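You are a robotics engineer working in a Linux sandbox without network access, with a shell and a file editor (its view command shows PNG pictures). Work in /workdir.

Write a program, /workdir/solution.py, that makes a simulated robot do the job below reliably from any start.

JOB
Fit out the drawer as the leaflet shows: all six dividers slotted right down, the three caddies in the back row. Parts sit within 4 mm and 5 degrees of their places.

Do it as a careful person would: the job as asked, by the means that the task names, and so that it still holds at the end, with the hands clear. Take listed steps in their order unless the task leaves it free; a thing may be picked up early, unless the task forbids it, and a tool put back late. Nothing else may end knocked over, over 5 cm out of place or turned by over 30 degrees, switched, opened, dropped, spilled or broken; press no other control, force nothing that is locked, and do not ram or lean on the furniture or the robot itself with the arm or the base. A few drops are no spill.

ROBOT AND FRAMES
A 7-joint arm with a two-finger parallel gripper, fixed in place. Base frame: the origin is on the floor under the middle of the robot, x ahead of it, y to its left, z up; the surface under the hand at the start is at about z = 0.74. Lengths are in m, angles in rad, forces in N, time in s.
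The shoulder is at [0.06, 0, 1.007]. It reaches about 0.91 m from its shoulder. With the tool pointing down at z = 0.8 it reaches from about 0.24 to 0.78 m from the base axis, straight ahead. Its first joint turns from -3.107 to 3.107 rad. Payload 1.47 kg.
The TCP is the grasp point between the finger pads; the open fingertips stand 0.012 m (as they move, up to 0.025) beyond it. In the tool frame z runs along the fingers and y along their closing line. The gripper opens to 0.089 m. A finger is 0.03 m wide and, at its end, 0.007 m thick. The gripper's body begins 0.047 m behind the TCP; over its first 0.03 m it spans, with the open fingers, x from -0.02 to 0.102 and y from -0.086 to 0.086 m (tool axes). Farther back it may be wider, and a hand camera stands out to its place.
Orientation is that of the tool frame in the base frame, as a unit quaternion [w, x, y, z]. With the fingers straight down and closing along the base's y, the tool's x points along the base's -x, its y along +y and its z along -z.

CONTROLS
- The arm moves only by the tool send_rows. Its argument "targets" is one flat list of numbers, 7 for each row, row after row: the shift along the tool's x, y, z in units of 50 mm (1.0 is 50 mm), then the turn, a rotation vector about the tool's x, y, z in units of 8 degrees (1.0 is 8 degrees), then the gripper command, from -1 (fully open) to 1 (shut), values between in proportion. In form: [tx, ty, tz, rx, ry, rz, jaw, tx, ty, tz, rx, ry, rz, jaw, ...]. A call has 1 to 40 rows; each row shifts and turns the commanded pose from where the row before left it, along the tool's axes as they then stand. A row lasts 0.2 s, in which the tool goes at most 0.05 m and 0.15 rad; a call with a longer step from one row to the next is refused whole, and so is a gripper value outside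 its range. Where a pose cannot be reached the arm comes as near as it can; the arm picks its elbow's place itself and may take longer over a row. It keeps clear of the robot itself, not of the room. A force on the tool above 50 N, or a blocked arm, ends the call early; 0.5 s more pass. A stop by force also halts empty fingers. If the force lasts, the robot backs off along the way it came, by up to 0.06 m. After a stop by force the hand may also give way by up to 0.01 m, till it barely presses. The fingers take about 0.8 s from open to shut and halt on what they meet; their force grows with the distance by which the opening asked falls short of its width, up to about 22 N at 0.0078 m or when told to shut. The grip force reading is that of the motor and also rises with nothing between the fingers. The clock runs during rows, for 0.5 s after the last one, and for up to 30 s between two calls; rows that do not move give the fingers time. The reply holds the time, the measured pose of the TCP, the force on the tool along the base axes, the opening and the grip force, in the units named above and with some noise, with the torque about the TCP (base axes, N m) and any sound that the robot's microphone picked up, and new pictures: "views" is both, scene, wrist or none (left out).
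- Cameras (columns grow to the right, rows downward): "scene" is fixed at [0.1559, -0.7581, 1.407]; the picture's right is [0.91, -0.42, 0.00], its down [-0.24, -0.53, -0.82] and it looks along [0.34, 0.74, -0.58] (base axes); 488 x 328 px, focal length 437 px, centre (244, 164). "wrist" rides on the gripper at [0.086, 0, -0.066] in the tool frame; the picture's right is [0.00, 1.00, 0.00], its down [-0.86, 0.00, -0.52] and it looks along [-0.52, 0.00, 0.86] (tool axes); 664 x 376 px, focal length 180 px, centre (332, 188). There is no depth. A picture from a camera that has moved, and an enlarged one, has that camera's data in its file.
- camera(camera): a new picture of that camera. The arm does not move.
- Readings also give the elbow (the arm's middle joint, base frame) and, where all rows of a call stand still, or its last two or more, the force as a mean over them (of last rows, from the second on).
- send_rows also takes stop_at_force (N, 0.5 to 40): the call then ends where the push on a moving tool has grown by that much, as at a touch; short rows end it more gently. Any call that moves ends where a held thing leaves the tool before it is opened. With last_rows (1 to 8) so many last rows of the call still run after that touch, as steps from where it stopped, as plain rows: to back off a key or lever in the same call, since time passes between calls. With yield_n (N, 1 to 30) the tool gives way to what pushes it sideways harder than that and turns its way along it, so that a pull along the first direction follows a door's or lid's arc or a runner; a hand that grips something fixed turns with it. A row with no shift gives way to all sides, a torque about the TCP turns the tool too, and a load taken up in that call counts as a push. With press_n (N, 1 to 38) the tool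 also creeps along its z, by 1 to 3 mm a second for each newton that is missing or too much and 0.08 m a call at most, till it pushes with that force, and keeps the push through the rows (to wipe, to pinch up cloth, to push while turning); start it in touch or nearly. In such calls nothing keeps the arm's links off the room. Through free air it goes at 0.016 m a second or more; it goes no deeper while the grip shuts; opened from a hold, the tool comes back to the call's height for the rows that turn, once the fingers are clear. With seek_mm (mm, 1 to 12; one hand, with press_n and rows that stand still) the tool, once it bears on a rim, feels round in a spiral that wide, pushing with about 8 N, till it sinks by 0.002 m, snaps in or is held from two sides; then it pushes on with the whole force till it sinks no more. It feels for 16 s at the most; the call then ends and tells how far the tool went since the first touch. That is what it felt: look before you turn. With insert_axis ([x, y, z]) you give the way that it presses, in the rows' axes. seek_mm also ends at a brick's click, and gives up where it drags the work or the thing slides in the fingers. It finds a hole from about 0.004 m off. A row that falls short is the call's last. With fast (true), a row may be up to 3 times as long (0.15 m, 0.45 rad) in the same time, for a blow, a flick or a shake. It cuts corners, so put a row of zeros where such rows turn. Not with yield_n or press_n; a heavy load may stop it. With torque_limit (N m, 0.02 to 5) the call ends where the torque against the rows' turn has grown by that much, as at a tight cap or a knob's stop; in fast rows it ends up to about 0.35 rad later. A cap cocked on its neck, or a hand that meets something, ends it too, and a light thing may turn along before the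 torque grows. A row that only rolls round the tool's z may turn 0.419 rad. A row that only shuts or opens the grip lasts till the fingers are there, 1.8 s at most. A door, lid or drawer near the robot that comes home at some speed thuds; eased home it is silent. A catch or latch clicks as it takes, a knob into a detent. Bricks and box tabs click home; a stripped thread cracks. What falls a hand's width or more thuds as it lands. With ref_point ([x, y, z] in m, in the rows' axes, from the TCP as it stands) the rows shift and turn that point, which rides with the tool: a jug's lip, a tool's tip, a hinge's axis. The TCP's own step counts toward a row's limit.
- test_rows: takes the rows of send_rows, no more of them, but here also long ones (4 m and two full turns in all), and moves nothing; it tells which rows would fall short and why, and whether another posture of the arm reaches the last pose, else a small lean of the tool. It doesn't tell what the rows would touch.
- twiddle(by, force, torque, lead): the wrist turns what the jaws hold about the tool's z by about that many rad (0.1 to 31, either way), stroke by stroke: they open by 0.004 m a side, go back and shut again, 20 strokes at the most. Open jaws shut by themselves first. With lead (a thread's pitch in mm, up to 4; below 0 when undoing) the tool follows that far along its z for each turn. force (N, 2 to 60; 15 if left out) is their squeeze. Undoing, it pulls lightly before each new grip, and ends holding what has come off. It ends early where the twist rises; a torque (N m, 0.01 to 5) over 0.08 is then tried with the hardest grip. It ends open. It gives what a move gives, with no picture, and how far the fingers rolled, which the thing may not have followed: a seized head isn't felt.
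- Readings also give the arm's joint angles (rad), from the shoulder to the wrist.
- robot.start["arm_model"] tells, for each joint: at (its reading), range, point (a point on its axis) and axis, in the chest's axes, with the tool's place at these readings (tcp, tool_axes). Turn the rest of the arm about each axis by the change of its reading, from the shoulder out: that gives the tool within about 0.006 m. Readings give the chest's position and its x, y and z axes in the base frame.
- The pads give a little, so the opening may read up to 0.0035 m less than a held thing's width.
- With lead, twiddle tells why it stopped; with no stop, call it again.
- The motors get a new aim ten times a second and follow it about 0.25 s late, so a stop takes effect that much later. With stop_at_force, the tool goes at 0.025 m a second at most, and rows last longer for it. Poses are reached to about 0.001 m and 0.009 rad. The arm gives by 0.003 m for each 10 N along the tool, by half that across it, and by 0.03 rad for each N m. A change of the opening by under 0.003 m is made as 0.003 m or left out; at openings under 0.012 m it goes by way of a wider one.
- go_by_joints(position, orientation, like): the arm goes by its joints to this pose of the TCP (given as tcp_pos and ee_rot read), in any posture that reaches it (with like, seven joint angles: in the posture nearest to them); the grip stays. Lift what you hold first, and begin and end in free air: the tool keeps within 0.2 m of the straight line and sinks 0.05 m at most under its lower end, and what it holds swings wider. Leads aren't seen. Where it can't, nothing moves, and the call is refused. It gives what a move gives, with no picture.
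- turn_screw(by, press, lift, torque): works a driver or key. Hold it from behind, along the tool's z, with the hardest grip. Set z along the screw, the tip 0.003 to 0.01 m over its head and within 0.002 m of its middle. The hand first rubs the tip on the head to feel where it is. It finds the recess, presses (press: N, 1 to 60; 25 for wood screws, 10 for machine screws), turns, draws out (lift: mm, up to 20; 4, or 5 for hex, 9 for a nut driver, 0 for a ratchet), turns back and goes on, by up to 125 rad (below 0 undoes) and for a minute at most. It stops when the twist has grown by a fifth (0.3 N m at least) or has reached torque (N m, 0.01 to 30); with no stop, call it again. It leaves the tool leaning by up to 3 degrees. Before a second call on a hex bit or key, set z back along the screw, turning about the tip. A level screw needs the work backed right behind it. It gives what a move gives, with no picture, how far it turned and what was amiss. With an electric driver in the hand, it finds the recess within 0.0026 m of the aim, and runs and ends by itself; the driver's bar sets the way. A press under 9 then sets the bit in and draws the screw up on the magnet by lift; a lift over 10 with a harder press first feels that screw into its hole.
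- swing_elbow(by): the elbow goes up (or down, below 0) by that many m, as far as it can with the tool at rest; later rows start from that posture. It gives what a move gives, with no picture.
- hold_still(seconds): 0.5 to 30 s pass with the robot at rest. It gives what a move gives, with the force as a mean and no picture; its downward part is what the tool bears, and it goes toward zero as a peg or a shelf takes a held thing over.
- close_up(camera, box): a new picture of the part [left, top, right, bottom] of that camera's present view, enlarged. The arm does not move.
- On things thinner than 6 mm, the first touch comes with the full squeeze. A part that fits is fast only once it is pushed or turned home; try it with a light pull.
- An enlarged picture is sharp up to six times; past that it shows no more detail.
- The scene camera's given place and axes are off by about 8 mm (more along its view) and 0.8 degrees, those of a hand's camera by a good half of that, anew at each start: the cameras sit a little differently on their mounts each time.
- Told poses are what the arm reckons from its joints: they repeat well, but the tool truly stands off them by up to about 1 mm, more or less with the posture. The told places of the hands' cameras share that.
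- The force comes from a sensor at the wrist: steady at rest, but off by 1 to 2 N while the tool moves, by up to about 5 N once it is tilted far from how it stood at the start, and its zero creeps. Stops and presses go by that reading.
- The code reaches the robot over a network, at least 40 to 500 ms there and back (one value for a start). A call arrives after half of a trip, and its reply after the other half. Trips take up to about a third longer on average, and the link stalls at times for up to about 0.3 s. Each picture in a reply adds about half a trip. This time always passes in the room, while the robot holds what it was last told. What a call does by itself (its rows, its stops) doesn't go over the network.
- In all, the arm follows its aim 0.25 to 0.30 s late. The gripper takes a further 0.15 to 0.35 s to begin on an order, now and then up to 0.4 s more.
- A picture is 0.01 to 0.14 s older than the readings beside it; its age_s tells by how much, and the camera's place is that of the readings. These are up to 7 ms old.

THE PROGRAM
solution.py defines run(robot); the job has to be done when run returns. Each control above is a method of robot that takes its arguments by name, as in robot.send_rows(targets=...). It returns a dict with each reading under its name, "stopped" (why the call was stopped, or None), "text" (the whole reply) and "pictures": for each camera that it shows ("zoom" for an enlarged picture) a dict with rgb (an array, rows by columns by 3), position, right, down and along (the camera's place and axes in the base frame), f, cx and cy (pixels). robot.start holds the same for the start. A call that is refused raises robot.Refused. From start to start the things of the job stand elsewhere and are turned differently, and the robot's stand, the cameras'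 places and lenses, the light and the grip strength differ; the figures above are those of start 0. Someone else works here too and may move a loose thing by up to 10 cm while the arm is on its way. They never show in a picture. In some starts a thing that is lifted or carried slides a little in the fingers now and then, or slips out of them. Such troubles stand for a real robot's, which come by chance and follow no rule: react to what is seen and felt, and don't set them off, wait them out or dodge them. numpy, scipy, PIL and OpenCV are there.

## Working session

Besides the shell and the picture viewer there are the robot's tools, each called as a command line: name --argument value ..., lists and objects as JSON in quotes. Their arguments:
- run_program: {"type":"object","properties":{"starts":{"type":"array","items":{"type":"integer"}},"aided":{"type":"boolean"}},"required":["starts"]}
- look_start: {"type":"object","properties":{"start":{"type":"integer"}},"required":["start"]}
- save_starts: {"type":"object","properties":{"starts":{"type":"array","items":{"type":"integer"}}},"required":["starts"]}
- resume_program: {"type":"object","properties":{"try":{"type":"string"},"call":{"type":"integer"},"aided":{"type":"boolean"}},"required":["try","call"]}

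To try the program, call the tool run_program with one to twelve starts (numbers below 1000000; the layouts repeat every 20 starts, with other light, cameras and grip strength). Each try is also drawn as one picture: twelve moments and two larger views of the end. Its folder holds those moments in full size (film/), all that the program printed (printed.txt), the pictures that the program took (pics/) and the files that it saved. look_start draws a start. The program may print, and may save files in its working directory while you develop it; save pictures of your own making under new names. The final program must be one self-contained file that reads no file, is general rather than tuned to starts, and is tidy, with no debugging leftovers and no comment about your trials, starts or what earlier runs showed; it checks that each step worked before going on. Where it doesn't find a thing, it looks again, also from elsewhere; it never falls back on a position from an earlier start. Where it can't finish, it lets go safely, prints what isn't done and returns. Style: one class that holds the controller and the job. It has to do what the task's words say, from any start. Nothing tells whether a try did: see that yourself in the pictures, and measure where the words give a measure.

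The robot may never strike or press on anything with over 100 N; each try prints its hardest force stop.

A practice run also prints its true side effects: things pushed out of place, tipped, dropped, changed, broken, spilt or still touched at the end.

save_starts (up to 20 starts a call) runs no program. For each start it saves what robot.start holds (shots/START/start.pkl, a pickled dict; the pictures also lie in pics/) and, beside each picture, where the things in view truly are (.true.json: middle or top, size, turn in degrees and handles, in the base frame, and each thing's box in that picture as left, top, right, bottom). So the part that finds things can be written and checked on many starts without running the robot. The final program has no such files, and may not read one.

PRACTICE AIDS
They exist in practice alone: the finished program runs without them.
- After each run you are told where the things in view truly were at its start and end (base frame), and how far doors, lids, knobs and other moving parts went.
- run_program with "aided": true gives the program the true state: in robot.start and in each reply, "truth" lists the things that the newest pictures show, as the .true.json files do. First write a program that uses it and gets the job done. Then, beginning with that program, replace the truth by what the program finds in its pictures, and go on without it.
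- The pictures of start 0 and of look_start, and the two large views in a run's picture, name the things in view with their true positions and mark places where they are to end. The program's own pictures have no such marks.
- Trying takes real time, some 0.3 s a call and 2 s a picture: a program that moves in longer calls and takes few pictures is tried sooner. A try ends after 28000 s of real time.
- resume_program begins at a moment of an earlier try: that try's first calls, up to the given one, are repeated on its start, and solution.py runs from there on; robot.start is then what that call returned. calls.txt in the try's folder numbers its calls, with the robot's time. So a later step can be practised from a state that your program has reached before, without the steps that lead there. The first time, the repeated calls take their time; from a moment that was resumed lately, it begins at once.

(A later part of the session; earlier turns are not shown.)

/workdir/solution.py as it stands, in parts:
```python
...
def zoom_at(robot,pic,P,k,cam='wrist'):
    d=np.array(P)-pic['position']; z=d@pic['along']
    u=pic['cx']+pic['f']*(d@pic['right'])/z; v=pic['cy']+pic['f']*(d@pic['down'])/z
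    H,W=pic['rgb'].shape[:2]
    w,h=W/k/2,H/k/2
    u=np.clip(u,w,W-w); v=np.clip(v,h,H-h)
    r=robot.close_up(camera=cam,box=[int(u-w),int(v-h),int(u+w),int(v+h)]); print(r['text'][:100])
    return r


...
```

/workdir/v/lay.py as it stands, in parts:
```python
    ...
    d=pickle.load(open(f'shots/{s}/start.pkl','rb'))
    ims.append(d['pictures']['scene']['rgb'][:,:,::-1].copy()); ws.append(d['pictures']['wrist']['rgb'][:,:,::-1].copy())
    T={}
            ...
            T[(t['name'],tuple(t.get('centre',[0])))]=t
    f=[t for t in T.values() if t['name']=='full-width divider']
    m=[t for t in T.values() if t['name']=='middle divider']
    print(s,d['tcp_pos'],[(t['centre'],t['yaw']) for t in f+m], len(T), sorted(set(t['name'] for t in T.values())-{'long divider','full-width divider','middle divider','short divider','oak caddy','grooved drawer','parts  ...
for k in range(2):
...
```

```bash
cd /workdir; cat runs/008_start5/printed.txt
```

```text
big [0. 0. 0. 0. 0. 0.] [-0.6 -0.4 -0.2  2.  -0.   2. ] [-0.6 -0.4 -0.2  2.  -0.   2. ]
big [0.2 0.2 0.2 2.  2.  2. ] [-0.1  0.1  0.3  2.   2.   2. ] [-0.3 -0.1  0.1 -0.  -0.  -0. ]
big [0.4 0.4 0.4 4.  4.  4. ] [ 0.2 -0.3  0.6  4.  -0.  -0. ] [-0.2 -0.7  0.2 -0.  -4.  -4. ]
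big [0.6 0.6 0.6 6.  6.  6. ] [0.6 0.4 0.5 6.  2.  2. ] [-0.  -0.2 -0.1 -0.  -4.  -4. ]
big [0.8 0.8 0.8 8.  8.  8. ] [0.6 0.4 0.4 8.  6.  6. ] [-0.2 -0.4 -0.4 -0.  -2.  -2. ]
big [ 1.  1.  1. 10. 10. 10.] [ 1.   1.1  1.2  8.  10.  10. ] [ 0.   0.1  0.2 -2.  -0.  -0. ]
big [ 1.2  1.2  1.2 12.  12.  12. ] [ 1.5  0.9  1.2  6.  12.   8. ] [ 0.3 -0.3 -0.  -6.  -0.  -4. ]
big [ 1.4  1.4  1.4 14.  14.  14. ] [ 1.2  1.4  1.7 14.  12.  12. ] [-0.2 -0.   0.3 -0.  -2.  -2. ]
big [ 1.6  1.6  1.6 16.  16.  16. ] [ 1.7  1.8  1.3 10.  12.  12. ] [ 0.1  0.2 -0.3 -6.  -4.  -4. ]
xyz [0. 0. 0. 0. 0. 0.] [-0.  -0.1  0.1 -2.  -2.  -4. ] [-0.  -0.1  0.1 -2.  -2.  -4. ]
xyz [0.2 0.2 0.2 2.  2.  2. ] [ 0.6  0.6  0.3 -2.   0.  -4. ] [ 0.4  0.4  0.1 -4.  -2.  -6. ]
xyz [0.4 0.4 0.4 4.  4.  4. ] [0.  0.6 0.8 4.  2.  4. ] [-0.4  0.2  0.4 -0.  -2.  -0. ]
xyz [0.6 0.6 0.6 6.  6.  6. ] [0.3 0.4 0.4 2.  2.  8. ] [-0.3 -0.2 -0.2 -4.  -4.   2. ]
xyz [0.8 0.8 0.8 8.  8.  8. ] [ 0.5  0.7  0.7 10.   8.   6. ] [-0.3 -0.1 -0.1  2.  -0.  -2. ]
xyz [ 1.  1.  1. 10. 10. 10.] [ 1.1  1.   1.2 10.  10.  10. ] [ 0.1 -0.   0.2 -0.  -0.  -0. ]
xyz [ 1.2  1.2  1.2 12.  12.  12. ] [ 1.4  1.8  1.6  8.  10.  12. ] [ 0.2  0.6  0.4 -4.  -2.  -0. ]
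xyz [ 1.4  1.4  1.4 14.  14.  14. ] [ 1.1  1.7  1.7 12.  14.  12. ] [-0.3  0.3  0.3 -2.  -0.  -2. ]
xyz [ 1.6  1.6  1.6 16.  16.  16. ] [ 1.3  2.2  1.9 14.  16.  16. ] [-0.3  0.6  0.3 -2.  -0.  -0. ]
z [0. 0. 0. 0. 0. 0.] [-0.3  0.  -0.2  0.   0.  -2. ] [-0.3  0.  -0.2  0.   0.  -2. ]
z [0.2 0.2 0.2 2.  2.  2. ] [ 0.2  0.3  0.5  0.   0.  -2. ] [ 0.   0.1  0.3 -2.  -2.  -4. ]
z [0.4 0.4 0.4 4.  4.  4. ] [-0.1  0.6  0.2  0.   4.   8. ] [-0.5  0.2 -0.2 -4.  -0.   4. ]
z [0.6 0.6 0.6 6.  6.  6. ] [-0.2  0.7  0.4  0.   2.   8. ] [-0.8  0.1 -0.2 -6.  -4.   2. ]
z [0.8 0.8 0.8 8.  8.  8. ] [ 0.7  0.7  0.5 10.   8.   8. ] [-0.1 -0.1 -0.3  2.  -0.  -0. ]
z [ 1.  1.  1. 10. 10. 10.] [ 0.9  0.4  1.2 10.   8.   8. ] [-0.1 -0.6  0.2 -0.  -2.  -2. ]
z [ 1.2  1.2  1.2 12.  12.  12. ] [ 1.1  0.5  1.1 10.   8.   8. ] [-0.1 -0.7 -0.1 -2.  -4.  -4. ]
z [ 1.4  1.4  1.4 14.  14.  14. ] [ 1.4  1.6  1.3 14.  14.  16. ] [ 0.   0.2 -0.1 -0.  -0.   2. ]
z [ 1.6  1.6  1.6 16.  16.  16. ] [ 1.5  1.4  1.4 14.  14.  16. ] [-0.1 -0.2 -0.2 -2.  -2.  -0. ]
down [ 1.6  1.6  4.1 16.  16.  16. ] [ 1.6  1.7  4.6 14.  14.  16. ] [-0.   0.1  0.5 -2.  -2.  -0. ] [0.1, 0.3, 0.1] 47.6 [0.0, -0.353, -0.012, 2.461, 0.01, 1.019, 0.0]
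down [ 1.6  1.6  6.6 16.  16.  16. ] [ 1.2  1.7  6.8 14.  14.  16. ] [-0.4  0.1  0.2 -2.  -2.  -0. ] [0.3, 0.6, 0.6] 48.6 [0.0, -0.349, -0.012, 2.466, 0.01, 1.012, -0.002]
down [ 1.6  1.6  9.1 16.  16.  16. ] [ 1.4  1.7  8.8 14.  14.  16. ] [-0.2  0.1 -0.3 -2.  -2.  -0. ] [0.6, 0.3, 0.5] 49.6 [0.0, -0.347, -0.012, 2.47, 0.012, 1.005, -0.002]
down [ 1.6  1.6 11.6 16.  16.  16. ] [ 1.7  1.6 11.7 14.  14.  16. ] [ 0.1 -0.   0.1 -2.  -2.  -0. ] [0.5, 0.1, 0.6] 50.6 [0.0, -0.342, -0.012, 2.475, 0.012, 0.995, -0.002]
down [ 1.6  1.6 14.1 16.  16.  16. ] [ 1.7  1.7 13.8 14.  14.  16. ] [ 0.1  0.1 -0.3 -2.  -2.  -0. ] [0.2, 0.3, 0.1] 51.5 [0.0, -0.34, -0.012, 2.478, 0.012, 0.99, -0.002]
down [ 1.6  1.6 16.6 16.  16.  16. ] [ 2.1  1.5 17.  14.  14.  16. ] [ 0.5 -0.1  0.4 -2.  -2.  -0. ] [0.1, 0.6, 0.3] 52.5 [0.0, -0.335, -0.012, 2.484, 0.012, 0.977, -0.002]
down [ 1.6  1.6 19.1 16.  16.  16. ] [ 1.8  1.8 19.1 14.  14.  16. ] [ 0.2  0.2  0.  -2.  -2.  -0. ] [0.1, 0.3, 0.1] 53.5 [0.0, -0.332, -0.012, 2.489, 0.012, 0.97, -0.002]
down [ 1.6  1.6 21.6 16.  16.  16. ] [ 1.8  1.7 21.2 14.  14.  16. ] [ 0.2  0.1 -0.4 -2.  -2.  -0. ] [0.3, 0.1, 0.0] 54.5 [0.0, -0.33, -0.012, 2.492, 0.012, 0.965, -0.002]
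down [ 1.6  1.6 24.1 16.  16.  16. ] [ 1.8  1.7 24.3 14.  14.  16. ] [ 0.2  0.1  0.2 -2.  -2.  -0. ] [0.3, 0.0, 0.6] 55.4 [0.0, -0.325, -0.012, 2.498, 0.012, 0.955, -0.002]
down [ 1.6  1.6 26.6 16.  16.  16. ] [ 2.1  1.4 26.7 14.  14.  16. ] [ 0.5 -0.2  0.1 -2.  -2.  -0. ] [0.3, 0.2, 0.5] 56.4 [0.0, -0.321, -0.012, 2.501, 0.012, 0.948, -0.002]
down [ 1.6  1.6 29.1 16.  16.  16. ] [ 2.3  1.4 29.3 14.  14.  16. ] [ 0.7 -0.2  0.2 -2.  -2.  -0. ] [0.4, 0.0, 0.2] 57.3 [0.0, -0.316, -0.012, 2.506, 0.012, 0.937, -0.002]
down [ 1.6  1.6 31.6 16.  16.  16. ] [ 2.   1.6 31.4 14.  14.  16. ] [ 0.4 -0.  -0.2 -2.  -2.  -0. ] [0.2, 0.0, 0.5] 58.3 [0.0, -0.312, -0.012, 2.51, 0.012, 0.93, -0.002]
down [ 1.6  1.6 34.1 16.  16.  16. ] [ 2.   1.8 33.5 14.  14.  16. ] [ 0.4  0.2 -0.6 -2.  -2.  -0. ] [0.3, 0.2, 0.5] 59.3 [0.002, -0.311, -0.012, 2.513, 0.012, 0.925, -0.002]
down [ 1.6  1.6 36.6 16.  16.  16. ] [ 2.3  1.6 36.7 14.  14.  16. ] [ 0.7 -0.   0.1 -2.  -2.  -0. ] [0.5, 0.4, 0.6] 60.2 [0.002, -0.305, -0.012, 2.519, 0.012, 0.915, -0.002]
down [ 1.6  1.6 39.1 16.  16.  16. ] [ 2.2  1.7 38.7 14.  14.  16. ] [ 0.6  0.1 -0.4 -2.  -2.  -0. ] [0.4, 0.6, 0.5] 61.2 [0.002, -0.302, -0.012, 2.522, 0.012, 0.908, -0.002]
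down [ 1.6  1.6 41.6 16.  16.  16. ] [ 2.   1.5 41.8 14.  14.  16. ] [ 0.4 -0.1  0.2 -2.  -2.  -0. ] [0.6, 0.5, 0.3] 62.2 [0.002, -0.297, -0.012, 2.527, 0.012, 0.897, -0.003]
```

```bash
cd /workdir && cat > dev/core.py <<'E'
"""Fits out a grooved drawer with six dividers and three caddies."""
from types import SimpleNamespace as Record

import cv2
import numpy as np
from scipy.spatial.transform import Rotation

MM = 0.001
DEG = np.pi / 180
TABLE_Z = 0.74
BOARD = 0.009
FLOOR, RIM, PANEL_TOP = 0.006, 0.066, 0.078
THICK, HEIGHT, SLOT = 0.006, 0.056, 0.0068
ROW, COLUMN = 0.058, 0.047
FINGERTIP = 0.0245
FULL_OPENING = 0.089


# ---------------------------------------------------------------- poses

def pose(xyz=(0, 0, 0), turn=(0, 0, 0)):
    """4 x 4 pose from a position and a rotation vector."""
    T = np.eye(4)
    T[:3, :3] = Rotation.from_rotvec(turn).as_matrix()
    T[:3, 3] = xyz
    return T


def upright(xyz, yaw=0.0):
    return pose(xyz, (0, 0, yaw))


def twist(six):
    return pose(six[:3], six[3:6])


def untwist(T):
    return np.r_[T[:3, 3], Rotation.from_matrix(T[:3, :3]).as_rotvec()]


def inverse(T):
    return np.linalg.inv(T)


def apply(T, points):
    return points @ T[:3, :3].T + T[:3, 3]


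def raised(T, height):
    return pose((0, 0, height)) @ T


def yaw_of(T):
    return np.arctan2(T[1, 0], T[0, 0])


def wrap(angle):
    return (angle + np.pi) % (2 * np.pi) - np.pi


def hand_down(xyz, heading, lean=0.0):
    """Tool pose, fingers down, camera side towards heading and lifted by lean."""
    return upright(xyz, heading) @ pose(turn=(0, -lean, 0)) @ pose(turn=(np.pi, 0, 0))


def heading_of(tool):
    return np.arctan2(tool[0, 1], -tool[1, 1]) + 0.0


# ---------------------------------------------------------------- shapes

def loop(points):
    return [(points[i - 1], points[i]) for i in range(len(points))]


def rectangle(x0, x1, y0, y1, z):
    return loop([(x0, y0, z), (x1, y0, z), (x1, y1, z), (x0, y1, z)])


def make_shape(name, edges, boxes, **facts):
    """A shape is its edges, cut into short pieces, and the boxes that make up its body."""
    points, directions, spans, owners = [], [], [], []
    for index, (a, b) in enumerate(np.array(edges, float)):
        length = np.linalg.norm(b - a)
        count = max(3, round(length / (4 * MM)))
        usable = length - 1.6 * MM
        for k in range(count):
            points.append((a + b) / 2 + (b - a) / length * usable * ((k + 0.5) / count - 0.5))
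            directions.append((b - a) / length)
            spans.append(usable / count)
            owners.append(index)
    return Record(name=name, points=np.array(points), directions=np.array(directions), spans=np.array(spans),
                  owners=np.array(owners), boxes=np.array(boxes, float).reshape(-1, 3, 2), **facts)


def divider_shape(name, length, top_slots=(), foot_slots=(), cut_end=False, grip_at=0.0):
    """A board along x, standing on z = 0; a cut end lies towards +x."""
    half, side, middle = length / 2, THICK / 2, HEIGHT / 2

    def stretches(slots, end):
        stops = [-half] + [x + s * SLOT / 2 for x in slots for s in (-1, 1)] + [end]
        return list(zip(stops[::2], stops[1::2]))

    edges, boxes = [], []
    for x0, x1 in stretches(top_slots, half):
        bevel0, bevel1 = MM * (x0 > -half), MM * (x1 < half)
        edges += rectangle(x0 + bevel0, x1 - bevel1, -side, side, HEIGHT)
        edges += [((x, y, middle), (x, y, HEIGHT)) for x in (x0, x1) for y in (-side, side)]
        boxes.append((x0, x1, -side, side, middle, HEIGHT))
    for x0, x1 in stretches(foot_slots, half - cut_end * 0.0064):
        edges += [((x, y, 0), (x, y, middle)) for x in (x0, x1) for y in (-side, side)]
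        edges += [((x0, y, 0), (x1, y, 0)) for y in (-side, side)]
        boxes.append((x0, x1, -side, side, 0, middle))
    for x in top_slots:
        edges += rectangle(x - SLOT / 2, x + SLOT / 2, -side, side, middle)
    return make_shape(name, edges, boxes, length=length, width=THICK, height=HEIGHT, cut_end=cut_end,
                      grip=upright((grip_at, 0, HEIGHT)))


def caddy_shape():
    """An open box along y with its handle across the middle, along x."""
    x, y, z, wall, side, top = 0.0275, 0.043, 0.047, 0.0035, THICK / 2, 0.078
    edges = rectangle(-x, x, -y, y, z - 0.4 * MM) + rectangle(wall - x, x - wall, wall - y, y - wall, z - 0.4 * MM)
    edges += rectangle(-0.013, 0.013, -side, side, top)
    edges += [((a, b, 0), (a, b, z)) for a in (-x, x) for b in (-y, y)]
    for s in (-1, 1):
        edges += [((s * 0.0185, b, top - 0.005), (s * 0.024, b, z)) for b in (-side, side)]
    boxes = [(-x, x, -y, wall - y, 0, z - MM), (-x, x, y - wall, y, 0, z - MM), (-x, wall - x, -y, y, 0, z - MM),
             (x - wall, x, -y, y, 0, z - MM), (-0.0185, 0.0185, -side, side, 0, top - 0.005),
             (-0.013, 0.013, -side, side, 0, top)]
    return make_shape("caddy", edges, boxes, length=2 * x, width=2 * y, height=top, cut_end=False,
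                      grip=upright((0, 0, top)))


def drawer_shape():
    """The drawer, x from its front to its back, about the middle of its underside."""
    x, y, wall = 0.118, 0.138, 0.012
    edges = rectangle(-x - wall, x + wall, -y - wall, y + wall, RIM)
    for s in (-1, 1):
        for grooves, half, place in (((-COLUMN, COLUMN), y, lambda t, z: (s * x, t, z)),
                                     ((-ROW, 0, ROW) if s > 0 else (-ROW, ROW), x, lambda t, z: (t, s * y, z))):
            stops = [-half] + [g + k * SLOT / 2 for g in grooves for k in (-1, 1)] + [half]
            edges += [(place(a + MM, RIM), place(b - MM, RIM)) for a, b in zip(stops[::2], stops[1::2])]
            edges += [(place(t, FLOOR + 0.015), place(t, RIM - MM)) for t in stops[1:-1]]
    edges += rectangle(-0.1438, -0.1302, -0.1498, 0.1498, PANEL_TOP - 0.3 * MM)
    boxes = [(-x - wall, -x, -y, y, 0, RIM), (x, x + wall, -y, y, 0, RIM),
             (-x - wall, x + wall, -y - wall, -y, 0, RIM), (-x - wall, x + wall, y, y + wall, 0, RIM),
             (-0.1438, -0.1302, -0.1498, 0.1498, 0, PANEL_TOP - 0.4 * MM)]
    return make_shape("drawer", edges, boxes)


def hand_boxes(opening):
    """Boxes in the tool frame that hold whatever of the gripper its camera can see."""
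    gap = opening / 2
    boxes = [(-0.05, 0.045, -0.09, 0.09, -0.15, -0.044)]
    for s in (-1, 1):
        boxes += [(-0.017, 0.017, *sorted((s * (gap - MM), s * (gap + 0.012))), -0.05, 0.027),
                  (-0.021, 0.021, *sorted((s * (gap - MM), s * (gap + 0.05))), -0.05, -0.005)]
    return np.array(boxes).reshape(-1, 3, 2)


DRAWER = drawer_shape()
LONG = divider_shape("long divider", 0.2428, top_slots=(-ROW, 0, ROW))
FULL = divider_shape("full-width divider", 0.2828, foot_slots=(-COLUMN, COLUMN), grip_at=0.015)
MIDDLE = divider_shape("middle divider", 0.1914, foot_slots=(-0.0013,), cut_end=True, grip_at=0.03)
SHORT = divider_shape("short divider", 0.0974, cut_end=True)
CADDY = caddy_shape()

# The leaflet's steps in their order: each part and its place in the drawer's frame.
STEPS = [
    (LONG, upright((0, COLUMN, FLOOR))),
    (LONG, upright((0, -COLUMN, FLOOR))),
    (FULL, upright((ROW, 0, FLOOR), -np.pi / 2)),
    (MIDDLE, upright((0, 0.0457, FLOOR), -np.pi / 2)),
    (SHORT, upright((-ROW, 0.0927, FLOOR), -np.pi / 2)),
    (SHORT, upright((-ROW, -0.0927, FLOOR), np.pi / 2)),
    (CADDY, upright((0.0895, 2 * COLUMN, FLOOR))),
    (CADDY, upright((0.0895, 0, FLOOR))),
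    (CADDY, upright((0.0895, -2 * COLUMN, FLOOR))),
]


# ---------------------------------------------------------------- edges in pictures

def project(view, points):
    """Pixels and depths of points given in the base frame."""
    local = apply(inverse(view.camera), points)
    depth = np.maximum(local[..., 2], 1e-4)
    return view.centre + view.focal * local[..., :2] / depth[..., None], depth


def hidden(points, eye, bodies):
    """Which points have one of the bodies, pairs of boxes and a pose, between them and the eye."""
    result = np.zeros(len(points), bool)
    for boxes, T in bodies:
        start = apply(inverse(T), points)[:, None]
        ray = apply(inverse(T), eye) - start
        ray[np.abs(ray) < 1e-9] = 1e-9
        a, b = (boxes[:, :, 0] + 0.2 * MM - start) / ray, (boxes[:, :, 1] - 0.2 * MM - start) / ray
        enter, leave = np.minimum(a, b).max(2), np.maximum(a, b).min(2)
        result |= ((leave > np.maximum(enter, 0)) & (enter < 1)).any(1)
    return result


def edge_profiles(view, shape, T, bodies, reach):
    """Contrast across each visible piece of the shape's edges, up to reach on either side."""
    points = apply(T, shape.points)
    pixels, depth = project(view, points)
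    along = (project(view, points + shape.directions @ T[:3, :3].T * MM)[0] - pixels) / MM
    scale = view.focal / depth
    size = np.array(view.image.shape[1::-1])
    seen = (depth > 0.02) & (pixels > 4).all(1) & (pixels < size - 5).all(1)
    seen &= np.linalg.norm(along, axis=1) > 0.25 * scale
    seen[seen] = ~hidden(points[seen], view.camera[:3, 3], bodies + [(shape.boxes, T)] + view.bodies)
    if not seen.any():
        return None
    pixels, along, scale = pixels[seen], along[seen], scale[seen]
    normals = along[:, ::-1] * (-1, 1) / np.linalg.norm(along, axis=1, keepdims=True)
    limit = np.maximum(reach * scale, 1.5)
    steps = int(2 * limit.max()) + 4
    offsets = np.arange(-steps, steps + 1) / 2
    colours = 0
    for k in np.linspace(-0.4, 0.4, 7):
        spots = (pixels + k * shape.spans[seen, None] * along)[:, None] + offsets[:, None] * normals[:, None]
        colours += cv2.remap(view.image, spots.astype(np.float32), None, cv2.INTER_LINEAR,
                             borderMode=cv2.BORDER_REPLICATE) / 7
    contrast = np.linalg.norm(colours[:, 2:] - colours[:, :-2], axis=2)
    return Record(view=view, index=np.flatnonzero(seen), pixels=pixels, normals=normals, scale=scale, limit=limit,
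                  offsets=offsets[1:-1], contrast=contrast)


def pick_edges(found):
    """Adds to the profiles where each has its edge (pixels along the normal) and how much that counts."""
    c, rows = found.contrast, np.arange(len(found.contrast))
    peaks = c[:, 1:-1] * (c[:, 1:-1] >= c[:, 2:]) * (c[:, 1:-1] > c[:, :-2])
    away = np.abs(found.offsets[1:-1]) / found.limit[:, None]
    peaks = peaks * np.maximum(1 - 0.6 * away ** 2, 0) * (away <= 1)
    best = peaks.argmax(1) + 1
    before, at, after = c[rows, best - 1], c[rows, best], c[rows, best + 1]
    found.offset = found.offsets[best] + 0.25 * (before - after) / np.minimum(before - 2 * at + after, -1e-6)
    found.weight = np.where(peaks.max(1) > 2.5, at / (at + 8), 0)
    return found


def shift_across(found, shape, T):
    """How far the pieces move across their edges in the picture when the shape stands at T."""
    pixels = project(found.view, apply(T, shape.points[found.index]))[0]
    return ((pixels - found.pixels) * found.normals).sum(1)


def jacobian(function, count):
    base = function(np.zeros(count))
    return base, np.stack([(function(step) - base) / 1e-5 for step in np.eye(count) * 1e-5], 1)


def robust_solve(residuals, weights, state, spread, tolerance):
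    """The step that best zeroes the residuals, outliers discounted, with state kept near zero by spread."""
    base, slopes = jacobian(residuals, len(state))
    step = np.zeros(len(state))
    for _ in range(8):
        w = weights / (1 + ((base + slopes @ step) / tolerance) ** 2)
        normal = slopes.T @ (slopes * w[:, None]) + np.diag(1 / np.square(spread))
        step = -np.linalg.solve(normal, slopes.T @ (w * base) + state / np.square(spread))
    return step, np.sqrt(np.diag(np.linalg.inv(normal)))


def snap(views, shape, T, bodies, grids, pivot):
    """The pose with the most edge under its outline, among all steps {axis: values} about the pivot."""
    steps = np.zeros((int(np.prod([len(g) for g in grids.values()])), 6))
    steps[:, list(grids)] = np.stack(np.meshgrid(*grids.values()), -1).reshape(len(steps), -1)
    extent = np.abs(steps).max(0)
    reach = np.linalg.norm(extent[:3]) + extent[3:].max() * np.abs(shape.points).max()
    score = np.zeros(len(steps))
    for view in views:
        found = edge_profiles(view, shape, T, bodies, reach)
        if found is None:
            continue
        slopes = jacobian(lambda v: shift_across(found, shape, T @ pivot @ twist(v) @ inverse(pivot)), 6)[1]
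        strength = (found.contrast / (found.contrast + 15)).astype(np.float32)
        for profile, slope in zip(strength, slopes):
            score += np.interp(steps @ slope, found.offsets, profile)
    return T @ pivot @ twist(steps[score.argmax()]) @ inverse(pivot)


def fit(views, shape, T, bodies, spread, reaches=(1.5 * MM, MM, 0.7 * MM), pivot=np.eye(4)):
    """Refines a pose on the edges near it. Spread is how far it may be off, along and about the pivot's axes."""
    state, error, support, count = np.zeros(6), np.array(spread), 0.0, 0

    def moved(v):
        return T @ pivot @ twist(v) @ inverse(pivot)

    for reach in reaches:
        founds = [edge_profiles(view, shape, moved(state), bodies, reach) for view in views]
        founds = [pick_edges(found) for found in founds if found is not None]
        if not founds:
            break

        def residuals(step):
            return np.concatenate([shift_across(f, shape, moved(state + step)) - f.offset for f in founds])

        weights, scale = (np.concatenate([getattr(f, key) for f in founds]) for key in ("weight", "scale"))
        step, error = robust_solve(residuals, weights, state, spread, np.maximum(0.3 * reach * scale, 0.4))
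        agrees = (weights > 0.3) & (np.abs(residuals(step)) < np.maximum(0.5 * MM * scale, 0.7))
        state, support, count = state + step, agrees.mean(), int(agrees.sum())
    return Record(pose=moved(state), error=error, support=support, count=count)


def span(half, step):
    return np.arange(-round(half / step), round(half / step) + 1) * step
E
cat > dev/proto.py <<'E'


class Trouble(Exception):
    pass


CAMERA_IN_TOOL = pose((0.0863, 0, -0.066)) @ pose(turn=(0, -0.5439, 0)) @ pose(turn=(0, 0, np.pi / 2))
PLANAR = (0.01, 0.01, 0.0005, 0.001, 0.001, 0.05)
np.set_printoptions(precision=2, suppress=True, linewidth=170)
import pickle


class Job:
    def __init__(self, robot):
        self.robot = robot
        self.reply = robot.start
        self.tool = self.tool_of(robot.start)
        self.aim = self.tool.copy()
        self.jaw = -1.0
        self.mount = np.eye(4)
        self.shoulder = np.array(robot.start["chest position"]) + robot.start["arm_model"]["point"][0]
        self.seated = []
        self.log = []
        self.truth = {}
        self.note(robot.start)

    def note(self, reply, tag=''):
        for t in reply.get('truth', []):
            if 'size' not in t or 'leaflet' in t['name']: continue
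            L = self.truth.setdefault(t['name'], [])
            key = (tuple(t['centre']), t['yaw'], t['tilt'])
            if key not in L:
                L.append(key)
                if self.reply is not self.robot.start:
                    loc = apply(inverse(self.tool), np.array(t['centre'])) * 1000
                    print('      truth', reply.get('time'), t['name'], key, 'in tool', loc if np.linalg.norm(loc) < 100 else '')

    def tool_of(self, reply):
        w, x, y, z = reply["ee_rot"]
        return pose(reply["tcp_pos"], Rotation.from_quat([x, y, z, w]).as_rotvec())

    def take(self, reply):
        self.reply, self.tool = reply, self.tool_of(reply)
        self.note(reply)
        if reply['stopped'] or 'sound' in reply['text'] or 'hear' in reply['text']: print('      reply:', [l for l in reply['text'].split('\n') if not l.startswith(('joint', 'chest', 'elbow', 'ee_rot'))])
        return reply

    def view_of(self, picture, tag=''):
        told = np.eye(4)
        told[:3, :3] = Rotation.from_matrix(np.array([picture[k] for k in ("right", "down", "along")]).T).as_matrix()
        told[:3, 3] = picture["position"]
        tool = told @ inverse(CAMERA_IN_TOOL)
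        self.log.append(dict(picture, tag=tag, opening=self.reply['opening'], mount=self.mount, tool=self.tool, truth=self.reply.get('truth')))
        return Record(image=cv2.GaussianBlur(picture["rgb"].astype(np.float32), (0, 0), 0.7), told=told,
                      camera=told @ self.mount, focal=picture["f"], tool=tool,
                      centre=np.array([picture["cx"], picture["cy"]]) - 0.5,
                      bodies=[(hand_boxes(self.reply["opening"]), tool)])

    def look(self, box=None, tag=''):
        if box is None:
            r = self.robot.camera(camera="wrist"); self.note(r)
            return self.view_of(r["pictures"]["wrist"], tag)
        r = self.robot.close_up(camera="wrist", box=[int(b) for b in box]); self.note(r)
        return self.view_of(r["pictures"]["zoom"], tag)

    def bearing(self, T):
        return np.arctan2(T[1, 3] - self.shoulder[1], T[0, 3] - self.shoulder[0])

    def wrist_angle(self, T):
        return wrap(heading_of(T) - self.bearing(T))

    def stretch(self, T):
        offset = T[:3, 3] - 0.247 * T[:3, 2] - self.shoulder
        along = offset @ T[:3, 2]
        return np.hypot(along, np.linalg.norm(offset - along * T[:3, 2]) - 0.076)

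    def path(self, a, b, step, turn_step):
        turn = self.wrist_angle(b) - self.wrist_angle(a) + wrap(self.bearing(b) - self.bearing(a))
        rest = untwist(inverse(upright((0, 0, 0), turn) @ a) @ b)[3:]
        count = int(max(np.linalg.norm(b[:3, 3] - a[:3, 3]) / step, (abs(turn) + np.linalg.norm(rest)) / turn_step)) + 1
        poses = []
        for k in np.arange(1, count + 1) / count:
            T = upright((0, 0, 0), k * turn) @ a @ pose(turn=k * rest)
            T[:3, 3] = a[:3, 3] + k * (b[:3, 3] - a[:3, 3])
            poses.append(T)
        return poses

    def move(self, *goals, step=0.035, **options):
        poses = [self.aim]
        for goal in goals:
            poses += self.path(poses[-1], goal, step, 0.12)
        for first in range(0, len(poses) - 1, 40):
            part = poses[first:first + 41]
            rows = [np.r_[untwist(inverse(a) @ b) / ([0.05] * 3 + [8 * DEG] * 3), self.jaw] for a, b in zip(part, part[1:])]
            reply = self.take(self.robot.send_rows(targets=np.ravel(rows).tolist(), views="none", **options))
            self.aim = part[-1]
            if reply["stopped"]:
                self.aim = self.tool.copy()
                return False
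        return True

    def travel(self, *goals, **options):
        ok = self.move(*goals, **options)
        miss = untwist(inverse(self.aim) @ self.tool)
        if not ok or np.abs(miss[:3]).max() > 3 * MM or np.abs(miss[3:]).max() > 0.03:
            print('   MISS', miss * 1000, self.reply['text'])
            self.aim = self.tool.copy()
            raise Trouble("move")
        self.aim = self.aim @ twist(0.3 * miss)

    def grip(self, opening):
        self.jaw = float(1 - 2 * opening / FULL_OPENING)
        self.take(self.robot.send_rows(targets=[0.0] * 6 + [self.jaw], views="none"))

    def by_joints(self, T):
        x, y, z, w = Rotation.from_matrix(T[:3, :3]).as_quat()
        like = [self.bearing(T), -0.2, 0, 2.0, 0, 1.3, -self.wrist_angle(T)]
        self.take(self.robot.go_by_joints(position=T[:3, 3].tolist(), orientation=[w, x, y, z], like=[float(q) for q in like]))
        self.aim = self.tool.copy()

    def bodies(self, drawer=True):
        return [(DRAWER.boxes, self.drawer)] * drawer + [(s.boxes, self.drawer @ T) for s, T in self.seated]

    def calibrate(self):
        views = []
        for turn, lean, shift, height in ((0, 0, (0, 0), 0.25), (70, 10, (0, 0), 0.22), (0, 35, (-0.03, 0), 0.18), (-70, 10, (0, 0), 0.22)):
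            T = self.drawer @ hand_down((*shift, height), turn * DEG, lean * DEG)
            self.travel(T) if views else self.by_joints(T)
            view = self.look(tag='cal')
            top = pose((0, 0, RIM))
            guess = snap([view], DRAWER, self.drawer, [], {0: span(0.02, 0.002), 1: span(0.02, 0.002), 2: span(0.018, 0.003), 5: span(2 * DEG, DEG)}, top)
            seen = fit([view], DRAWER, guess, [], (0.02,) * 3 + (0.03,) * 3, (3 * MM, 2 * MM, 2 * MM, MM), top)
            print('cal', untwist(inverse(self.drawer) @ seen.pose) * 1000, seen.support, seen.count)
            view.seen = inverse(view.camera) @ seen.pose
            views.append(view)
        spread = np.array([0.01] * 3 + [0.02] * 3 + [0.05] * 3 + [0.002, 0.002, 0.1])
        state, start = np.zeros(12), self.drawer
        corners = np.array([(x, y, RIM) for x in (-0.13, 0.13) for y in (-0.15, 0.15)])
        for _ in range(3):
            def gaps(step):
                s = state + step
                return np.ravel([apply(v.told @ twist(s[:6]) @ v.seen, corners) - apply(start @ twist(s[6:]), corners) for v in views]) / MM
            state = state + robust_solve(gaps, 1.0, state, spread, 2.0)[0]
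        print('handeye', state * 1000, np.abs(gaps(0 * state)).max())
        for reach in (1.5 * MM, MM, MM):
            for v in views:
                v.camera = v.told @ twist(state[:6])
            founds = [pick_edges(edge_profiles(v, DRAWER, start @ twist(state[6:]), [], reach)) for v in views]

            def residuals(step):
                s = state + step
                for v in views:
                    v.camera = v.told @ twist(s[:6])
                return np.concatenate([shift_across(f, DRAWER, start @ twist(s[6:])) - f.offset for f in founds])
            step, err = robust_solve(residuals, np.concatenate([f.weight for f in founds]), state, spread, 0.4)
            state = state + step
        print('refined', state * 1000, err * 1000, np.median(np.abs(residuals(0 * step))))
        self.mount, self.drawer = twist(state[:6]), start @ twist(state[6:])
        print('drawer', untwist(self.drawer) * 1000)

    def true_pose(self, shape):
        r = self.robot.camera(camera='scene'); self.note(r)
        out = []
        for t in r['truth']:
            if t['name'].endswith(shape.name):
                T = upright((*t['centre'][:2], self.drawer[2, 3]), t['yaw'] * DEG + (shape is CADDY) * np.pi / 2)
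                loc = apply(inverse(self.drawer), T[:3, 3])
                if abs(loc[1]) > 0.15 or abs(loc[0]) > 0.15:
                    if t['tilt'] > 5: raise Trouble('tilted')
                    out.append((abs(loc[1]) + loc[0] * .2, T))
        return min(out, key=lambda o: o[0])[1]

    def plan(self, shape, at, place):
        options = []
        for lean in (30, 40) if shape is FULL else (0, 10, 20, 30, 40, 45):
            for flip in (0, np.pi):
                for swap in (0,) if shape.cut_end else (0, np.pi):
                    if flip and shape.cut_end: continue
                    grasp = upright((0, 0, 0), flip) @ shape.grip @ hand_down((0, 0, 0), 0, lean * DEG) @ pose((0, 0, FINGERTIP - 0.022))
                    goal = place @ upright((0, 0, 0), swap)
                    tools = [at @ grasp, self.drawer @ goal @ grasp]
                    stretch = max(self.stretch(raised(T, h)) for T in tools for h in (0, 0.1))
                    cost = lean + 5000 * max(stretch - 0.63, 0) + 3 * sum(abs(self.wrist_angle(T)) ** 2 for T in tools)
                    options.append((cost, lean, stretch, grasp, goal))
        cost, lean, stretch, grasp, goal = min(options, key=lambda o: o[0])
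        print('plan', shape.name, lean, stretch)
        return grasp, goal

    def in_hand(self, shape, held, tag):
        view = self.look((166, 0, 498, 188) if shape is not CADDY else (166, 60, 498, 248), tag)
        pivot = inverse(held) @ pose(turn=(0, 0, 0))
        pivot[:3, :3] = np.eye(3)
        guess = snap([view], shape, view.tool @ held, [], {0: span(0.006, 0.0007), 1: span(MM, 0.25 * MM), 2: span(0.006, 0.002)}, pivot)
        seen = fit([view], shape, guess, [], (0.005, MM, 0.005, 0.003, 0.03, 0.01), (MM, 0.6 * MM, 0.4 * MM), pivot)
        new = inverse(view.tool) @ seen.pose
        print('  in hand', tag, untwist(inverse(held @ pivot) @ new @ pivot) * 1000, 'err', seen.error * 1000, 'support %.2f %d' % (seen.support, seen.count), 'tool y %.2f' % ((new @ pivot)[1, 3] * 1000))
        self.log[-1].update(shape=shape.name, held=new)
        return new, view

    def step(self, shape, place):
        at = self.true_pose(shape)
        grasp, goal = self.plan(shape, at, place)
        clear = self.drawer[2, 3] + 0.17
        def high(T): return raised(T, max(clear - T[2, 3], 0))
        self.grip(0.028)
        self.travel(high(self.aim), high(at @ grasp))
        for attempt in range(3):
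            view = self.look(tag='pick')
            guess = snap([view], shape, at, self.bodies(), {0: span(0.004, MM), 1: span(0.004, MM)}, np.eye(4))
            seen = fit([view], shape, guess, self.bodies(), PLANAR)
            print('  seen', untwist(inverse(at) @ seen.pose) * 1000, seen.error * 1000, '%.2f %d' % (seen.support, seen.count))
            new = self.true_pose(shape)
            if np.linalg.norm(new[:2, 3] - at[:2, 3]) < 0.003: break
            print('  MOVED'); at = new
            grasp, goal = self.plan(shape, at, place)
            self.travel(high(at @ grasp))
        at = seen.pose
        self.travel(raised(at @ grasp, 0.03))
        ok = self.move(at @ grasp, stop_at_force=6)
        self.grip(0)
        print('  gripped', ok, self.reply['opening'], self.reply['grasp_force'], self.reply['force'], self.reply['wrist_torque'])
        held = inverse(self.tool) @ at
        held, _ = self.in_hand(shape, held, 'gripped')
        self.travel(raised(self.aim, 0.02), step=0.01)
        self.travel(raised(self.aim, 0.08))
        held, _ = self.in_hand(shape, held, 'lifted')
        up = self.drawer @ raised(goal, 0.095) @ inverse(held)
        self.travel(up)
        self.travel(self.drawer @ raised(goal, RIM - FLOOR + 0.008) @ inverse(held))
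        for attempt in range(3):
            held, view = self.in_hand(shape, held, 'hover')
            wide = self.look(tag='hoverwide')
            bodies = self.bodies(False) + [(shape.boxes, wide.tool @ held)]
            guess = snap([wide], DRAWER, self.drawer, bodies, {0: span(0.004, MM), 1: span(0.004, MM)}, np.eye(4))
            seen = fit([wide, view], DRAWER, guess, bodies, PLANAR)
            print('  drawer', untwist(inverse(self.drawer) @ seen.pose) * 1000, seen.error * 1000, '%.2f %d' % (seen.support, seen.count))
            self.drawer = self.drawer @ twist(untwist(inverse(self.drawer) @ seen.pose) * (1, 1, 0, 0, 0, 1))
            target = self.drawer @ raised(goal, RIM - FLOOR + 0.003)
            for k in range(8):
                self.travel(target @ twist(np.array([2, 2, 6, 10, 10, 15]) * MM * (1, 1, 1, 0, 0, 1)) @ inverse(held), target @ inverse(held))
                miss = untwist(inverse(target) @ self.tool @ held)
                print('  landed', miss * 1000)
                if abs(miss[0]) < 0.3 * MM and abs(miss[1]) + abs(miss[5]) * shape.length / 2 < 0.7 * MM: break
            ok = self.move(raised(self.aim, -0.012), step=0.002, stop_at_force=3)
            print('  entered', ok, untwist(inverse(self.drawer @ goal) @ self.tool @ held) * 1000, self.reply['force'], self.reply['wrist_torque'])
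            if ok: break
            self.travel(self.drawer @ raised(goal, RIM - FLOOR + 0.008) @ inverse(held))
        else:
            raise Trouble('no entry')
        ok = self.move(raised(self.aim, -0.055), step=0.005, stop_at_force=6)
        depth = untwist(inverse(self.drawer @ goal) @ self.tool @ held)
        print('  down', ok, depth * 1000, self.reply['force'], self.reply['wrist_torque'])
        if depth[2] > 0.003: raise Trouble('stuck')
        self.grip(0.024)
        self.travel(raised(self.aim, 0.06))
        view = self.look(tag='check')
        seen = fit([view], shape, self.drawer @ goal, self.bodies(), (0.002, 0.002, 0.003, 0.01, 0.01, 0.01))
        print('  check', untwist(inverse(self.drawer @ goal) @ seen.pose) * 1000, seen.error * 1000, '%.2f %d' % (seen.support, seen.count))
        self.seated.append((shape, goal))

    def run(self):
        T = {t['name']: t for t in self.robot.start['truth']}
        f = T['full-width divider']
        self.drawer = upright((*f['centre'][:2], TABLE_Z + BOARD), f['yaw'] * DEG) @ pose((0.012, -0.187, 0))
        self.calibrate()
        for shape, place in STEPS:
            self.step(shape, place)
        self.travel(raised(self.aim, 0.08))


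def run(robot):
    job = Job(robot)
    try:
        job.run()
    except Trouble as t:
        print('TROUBLE', t)
        job.note(robot.camera(camera='scene')); job.look(tag='trouble')
        print(job.reply['text'], job.reply['truth'])
    finally:
        pickle.dump(job.log, open('log.pkl', 'wb'))
E
cat dev/core.py dev/proto.py > solution.py; python3 - <<'E'
from solution import *
np.set_printoptions(precision=4)
print(CAMERA_IN_TOOL)
for h in (0,1,-2): T=hand_down((0,0,0),h,.3); print(heading_of(T), T[:3,0],T[:3,2])
E
```

```text
[[ 0.     -0.8557 -0.5175  0.0863]
 [ 1.      0.      0.      0.    ]
 [ 0.     -0.5175  0.8557 -0.066 ]
 [ 0.      0.      0.      1.    ]]
-3.6190787517117384e-17 [0.9553 0.     0.2955] [ 0.2955 -0.     -0.9553]
1.0 [0.5162 0.8039 0.2955] [ 0.1597  0.2487 -0.9553]
-2.0 [-0.3976 -0.8687  0.2955] [-0.123  -0.2687 -0.9553]
```

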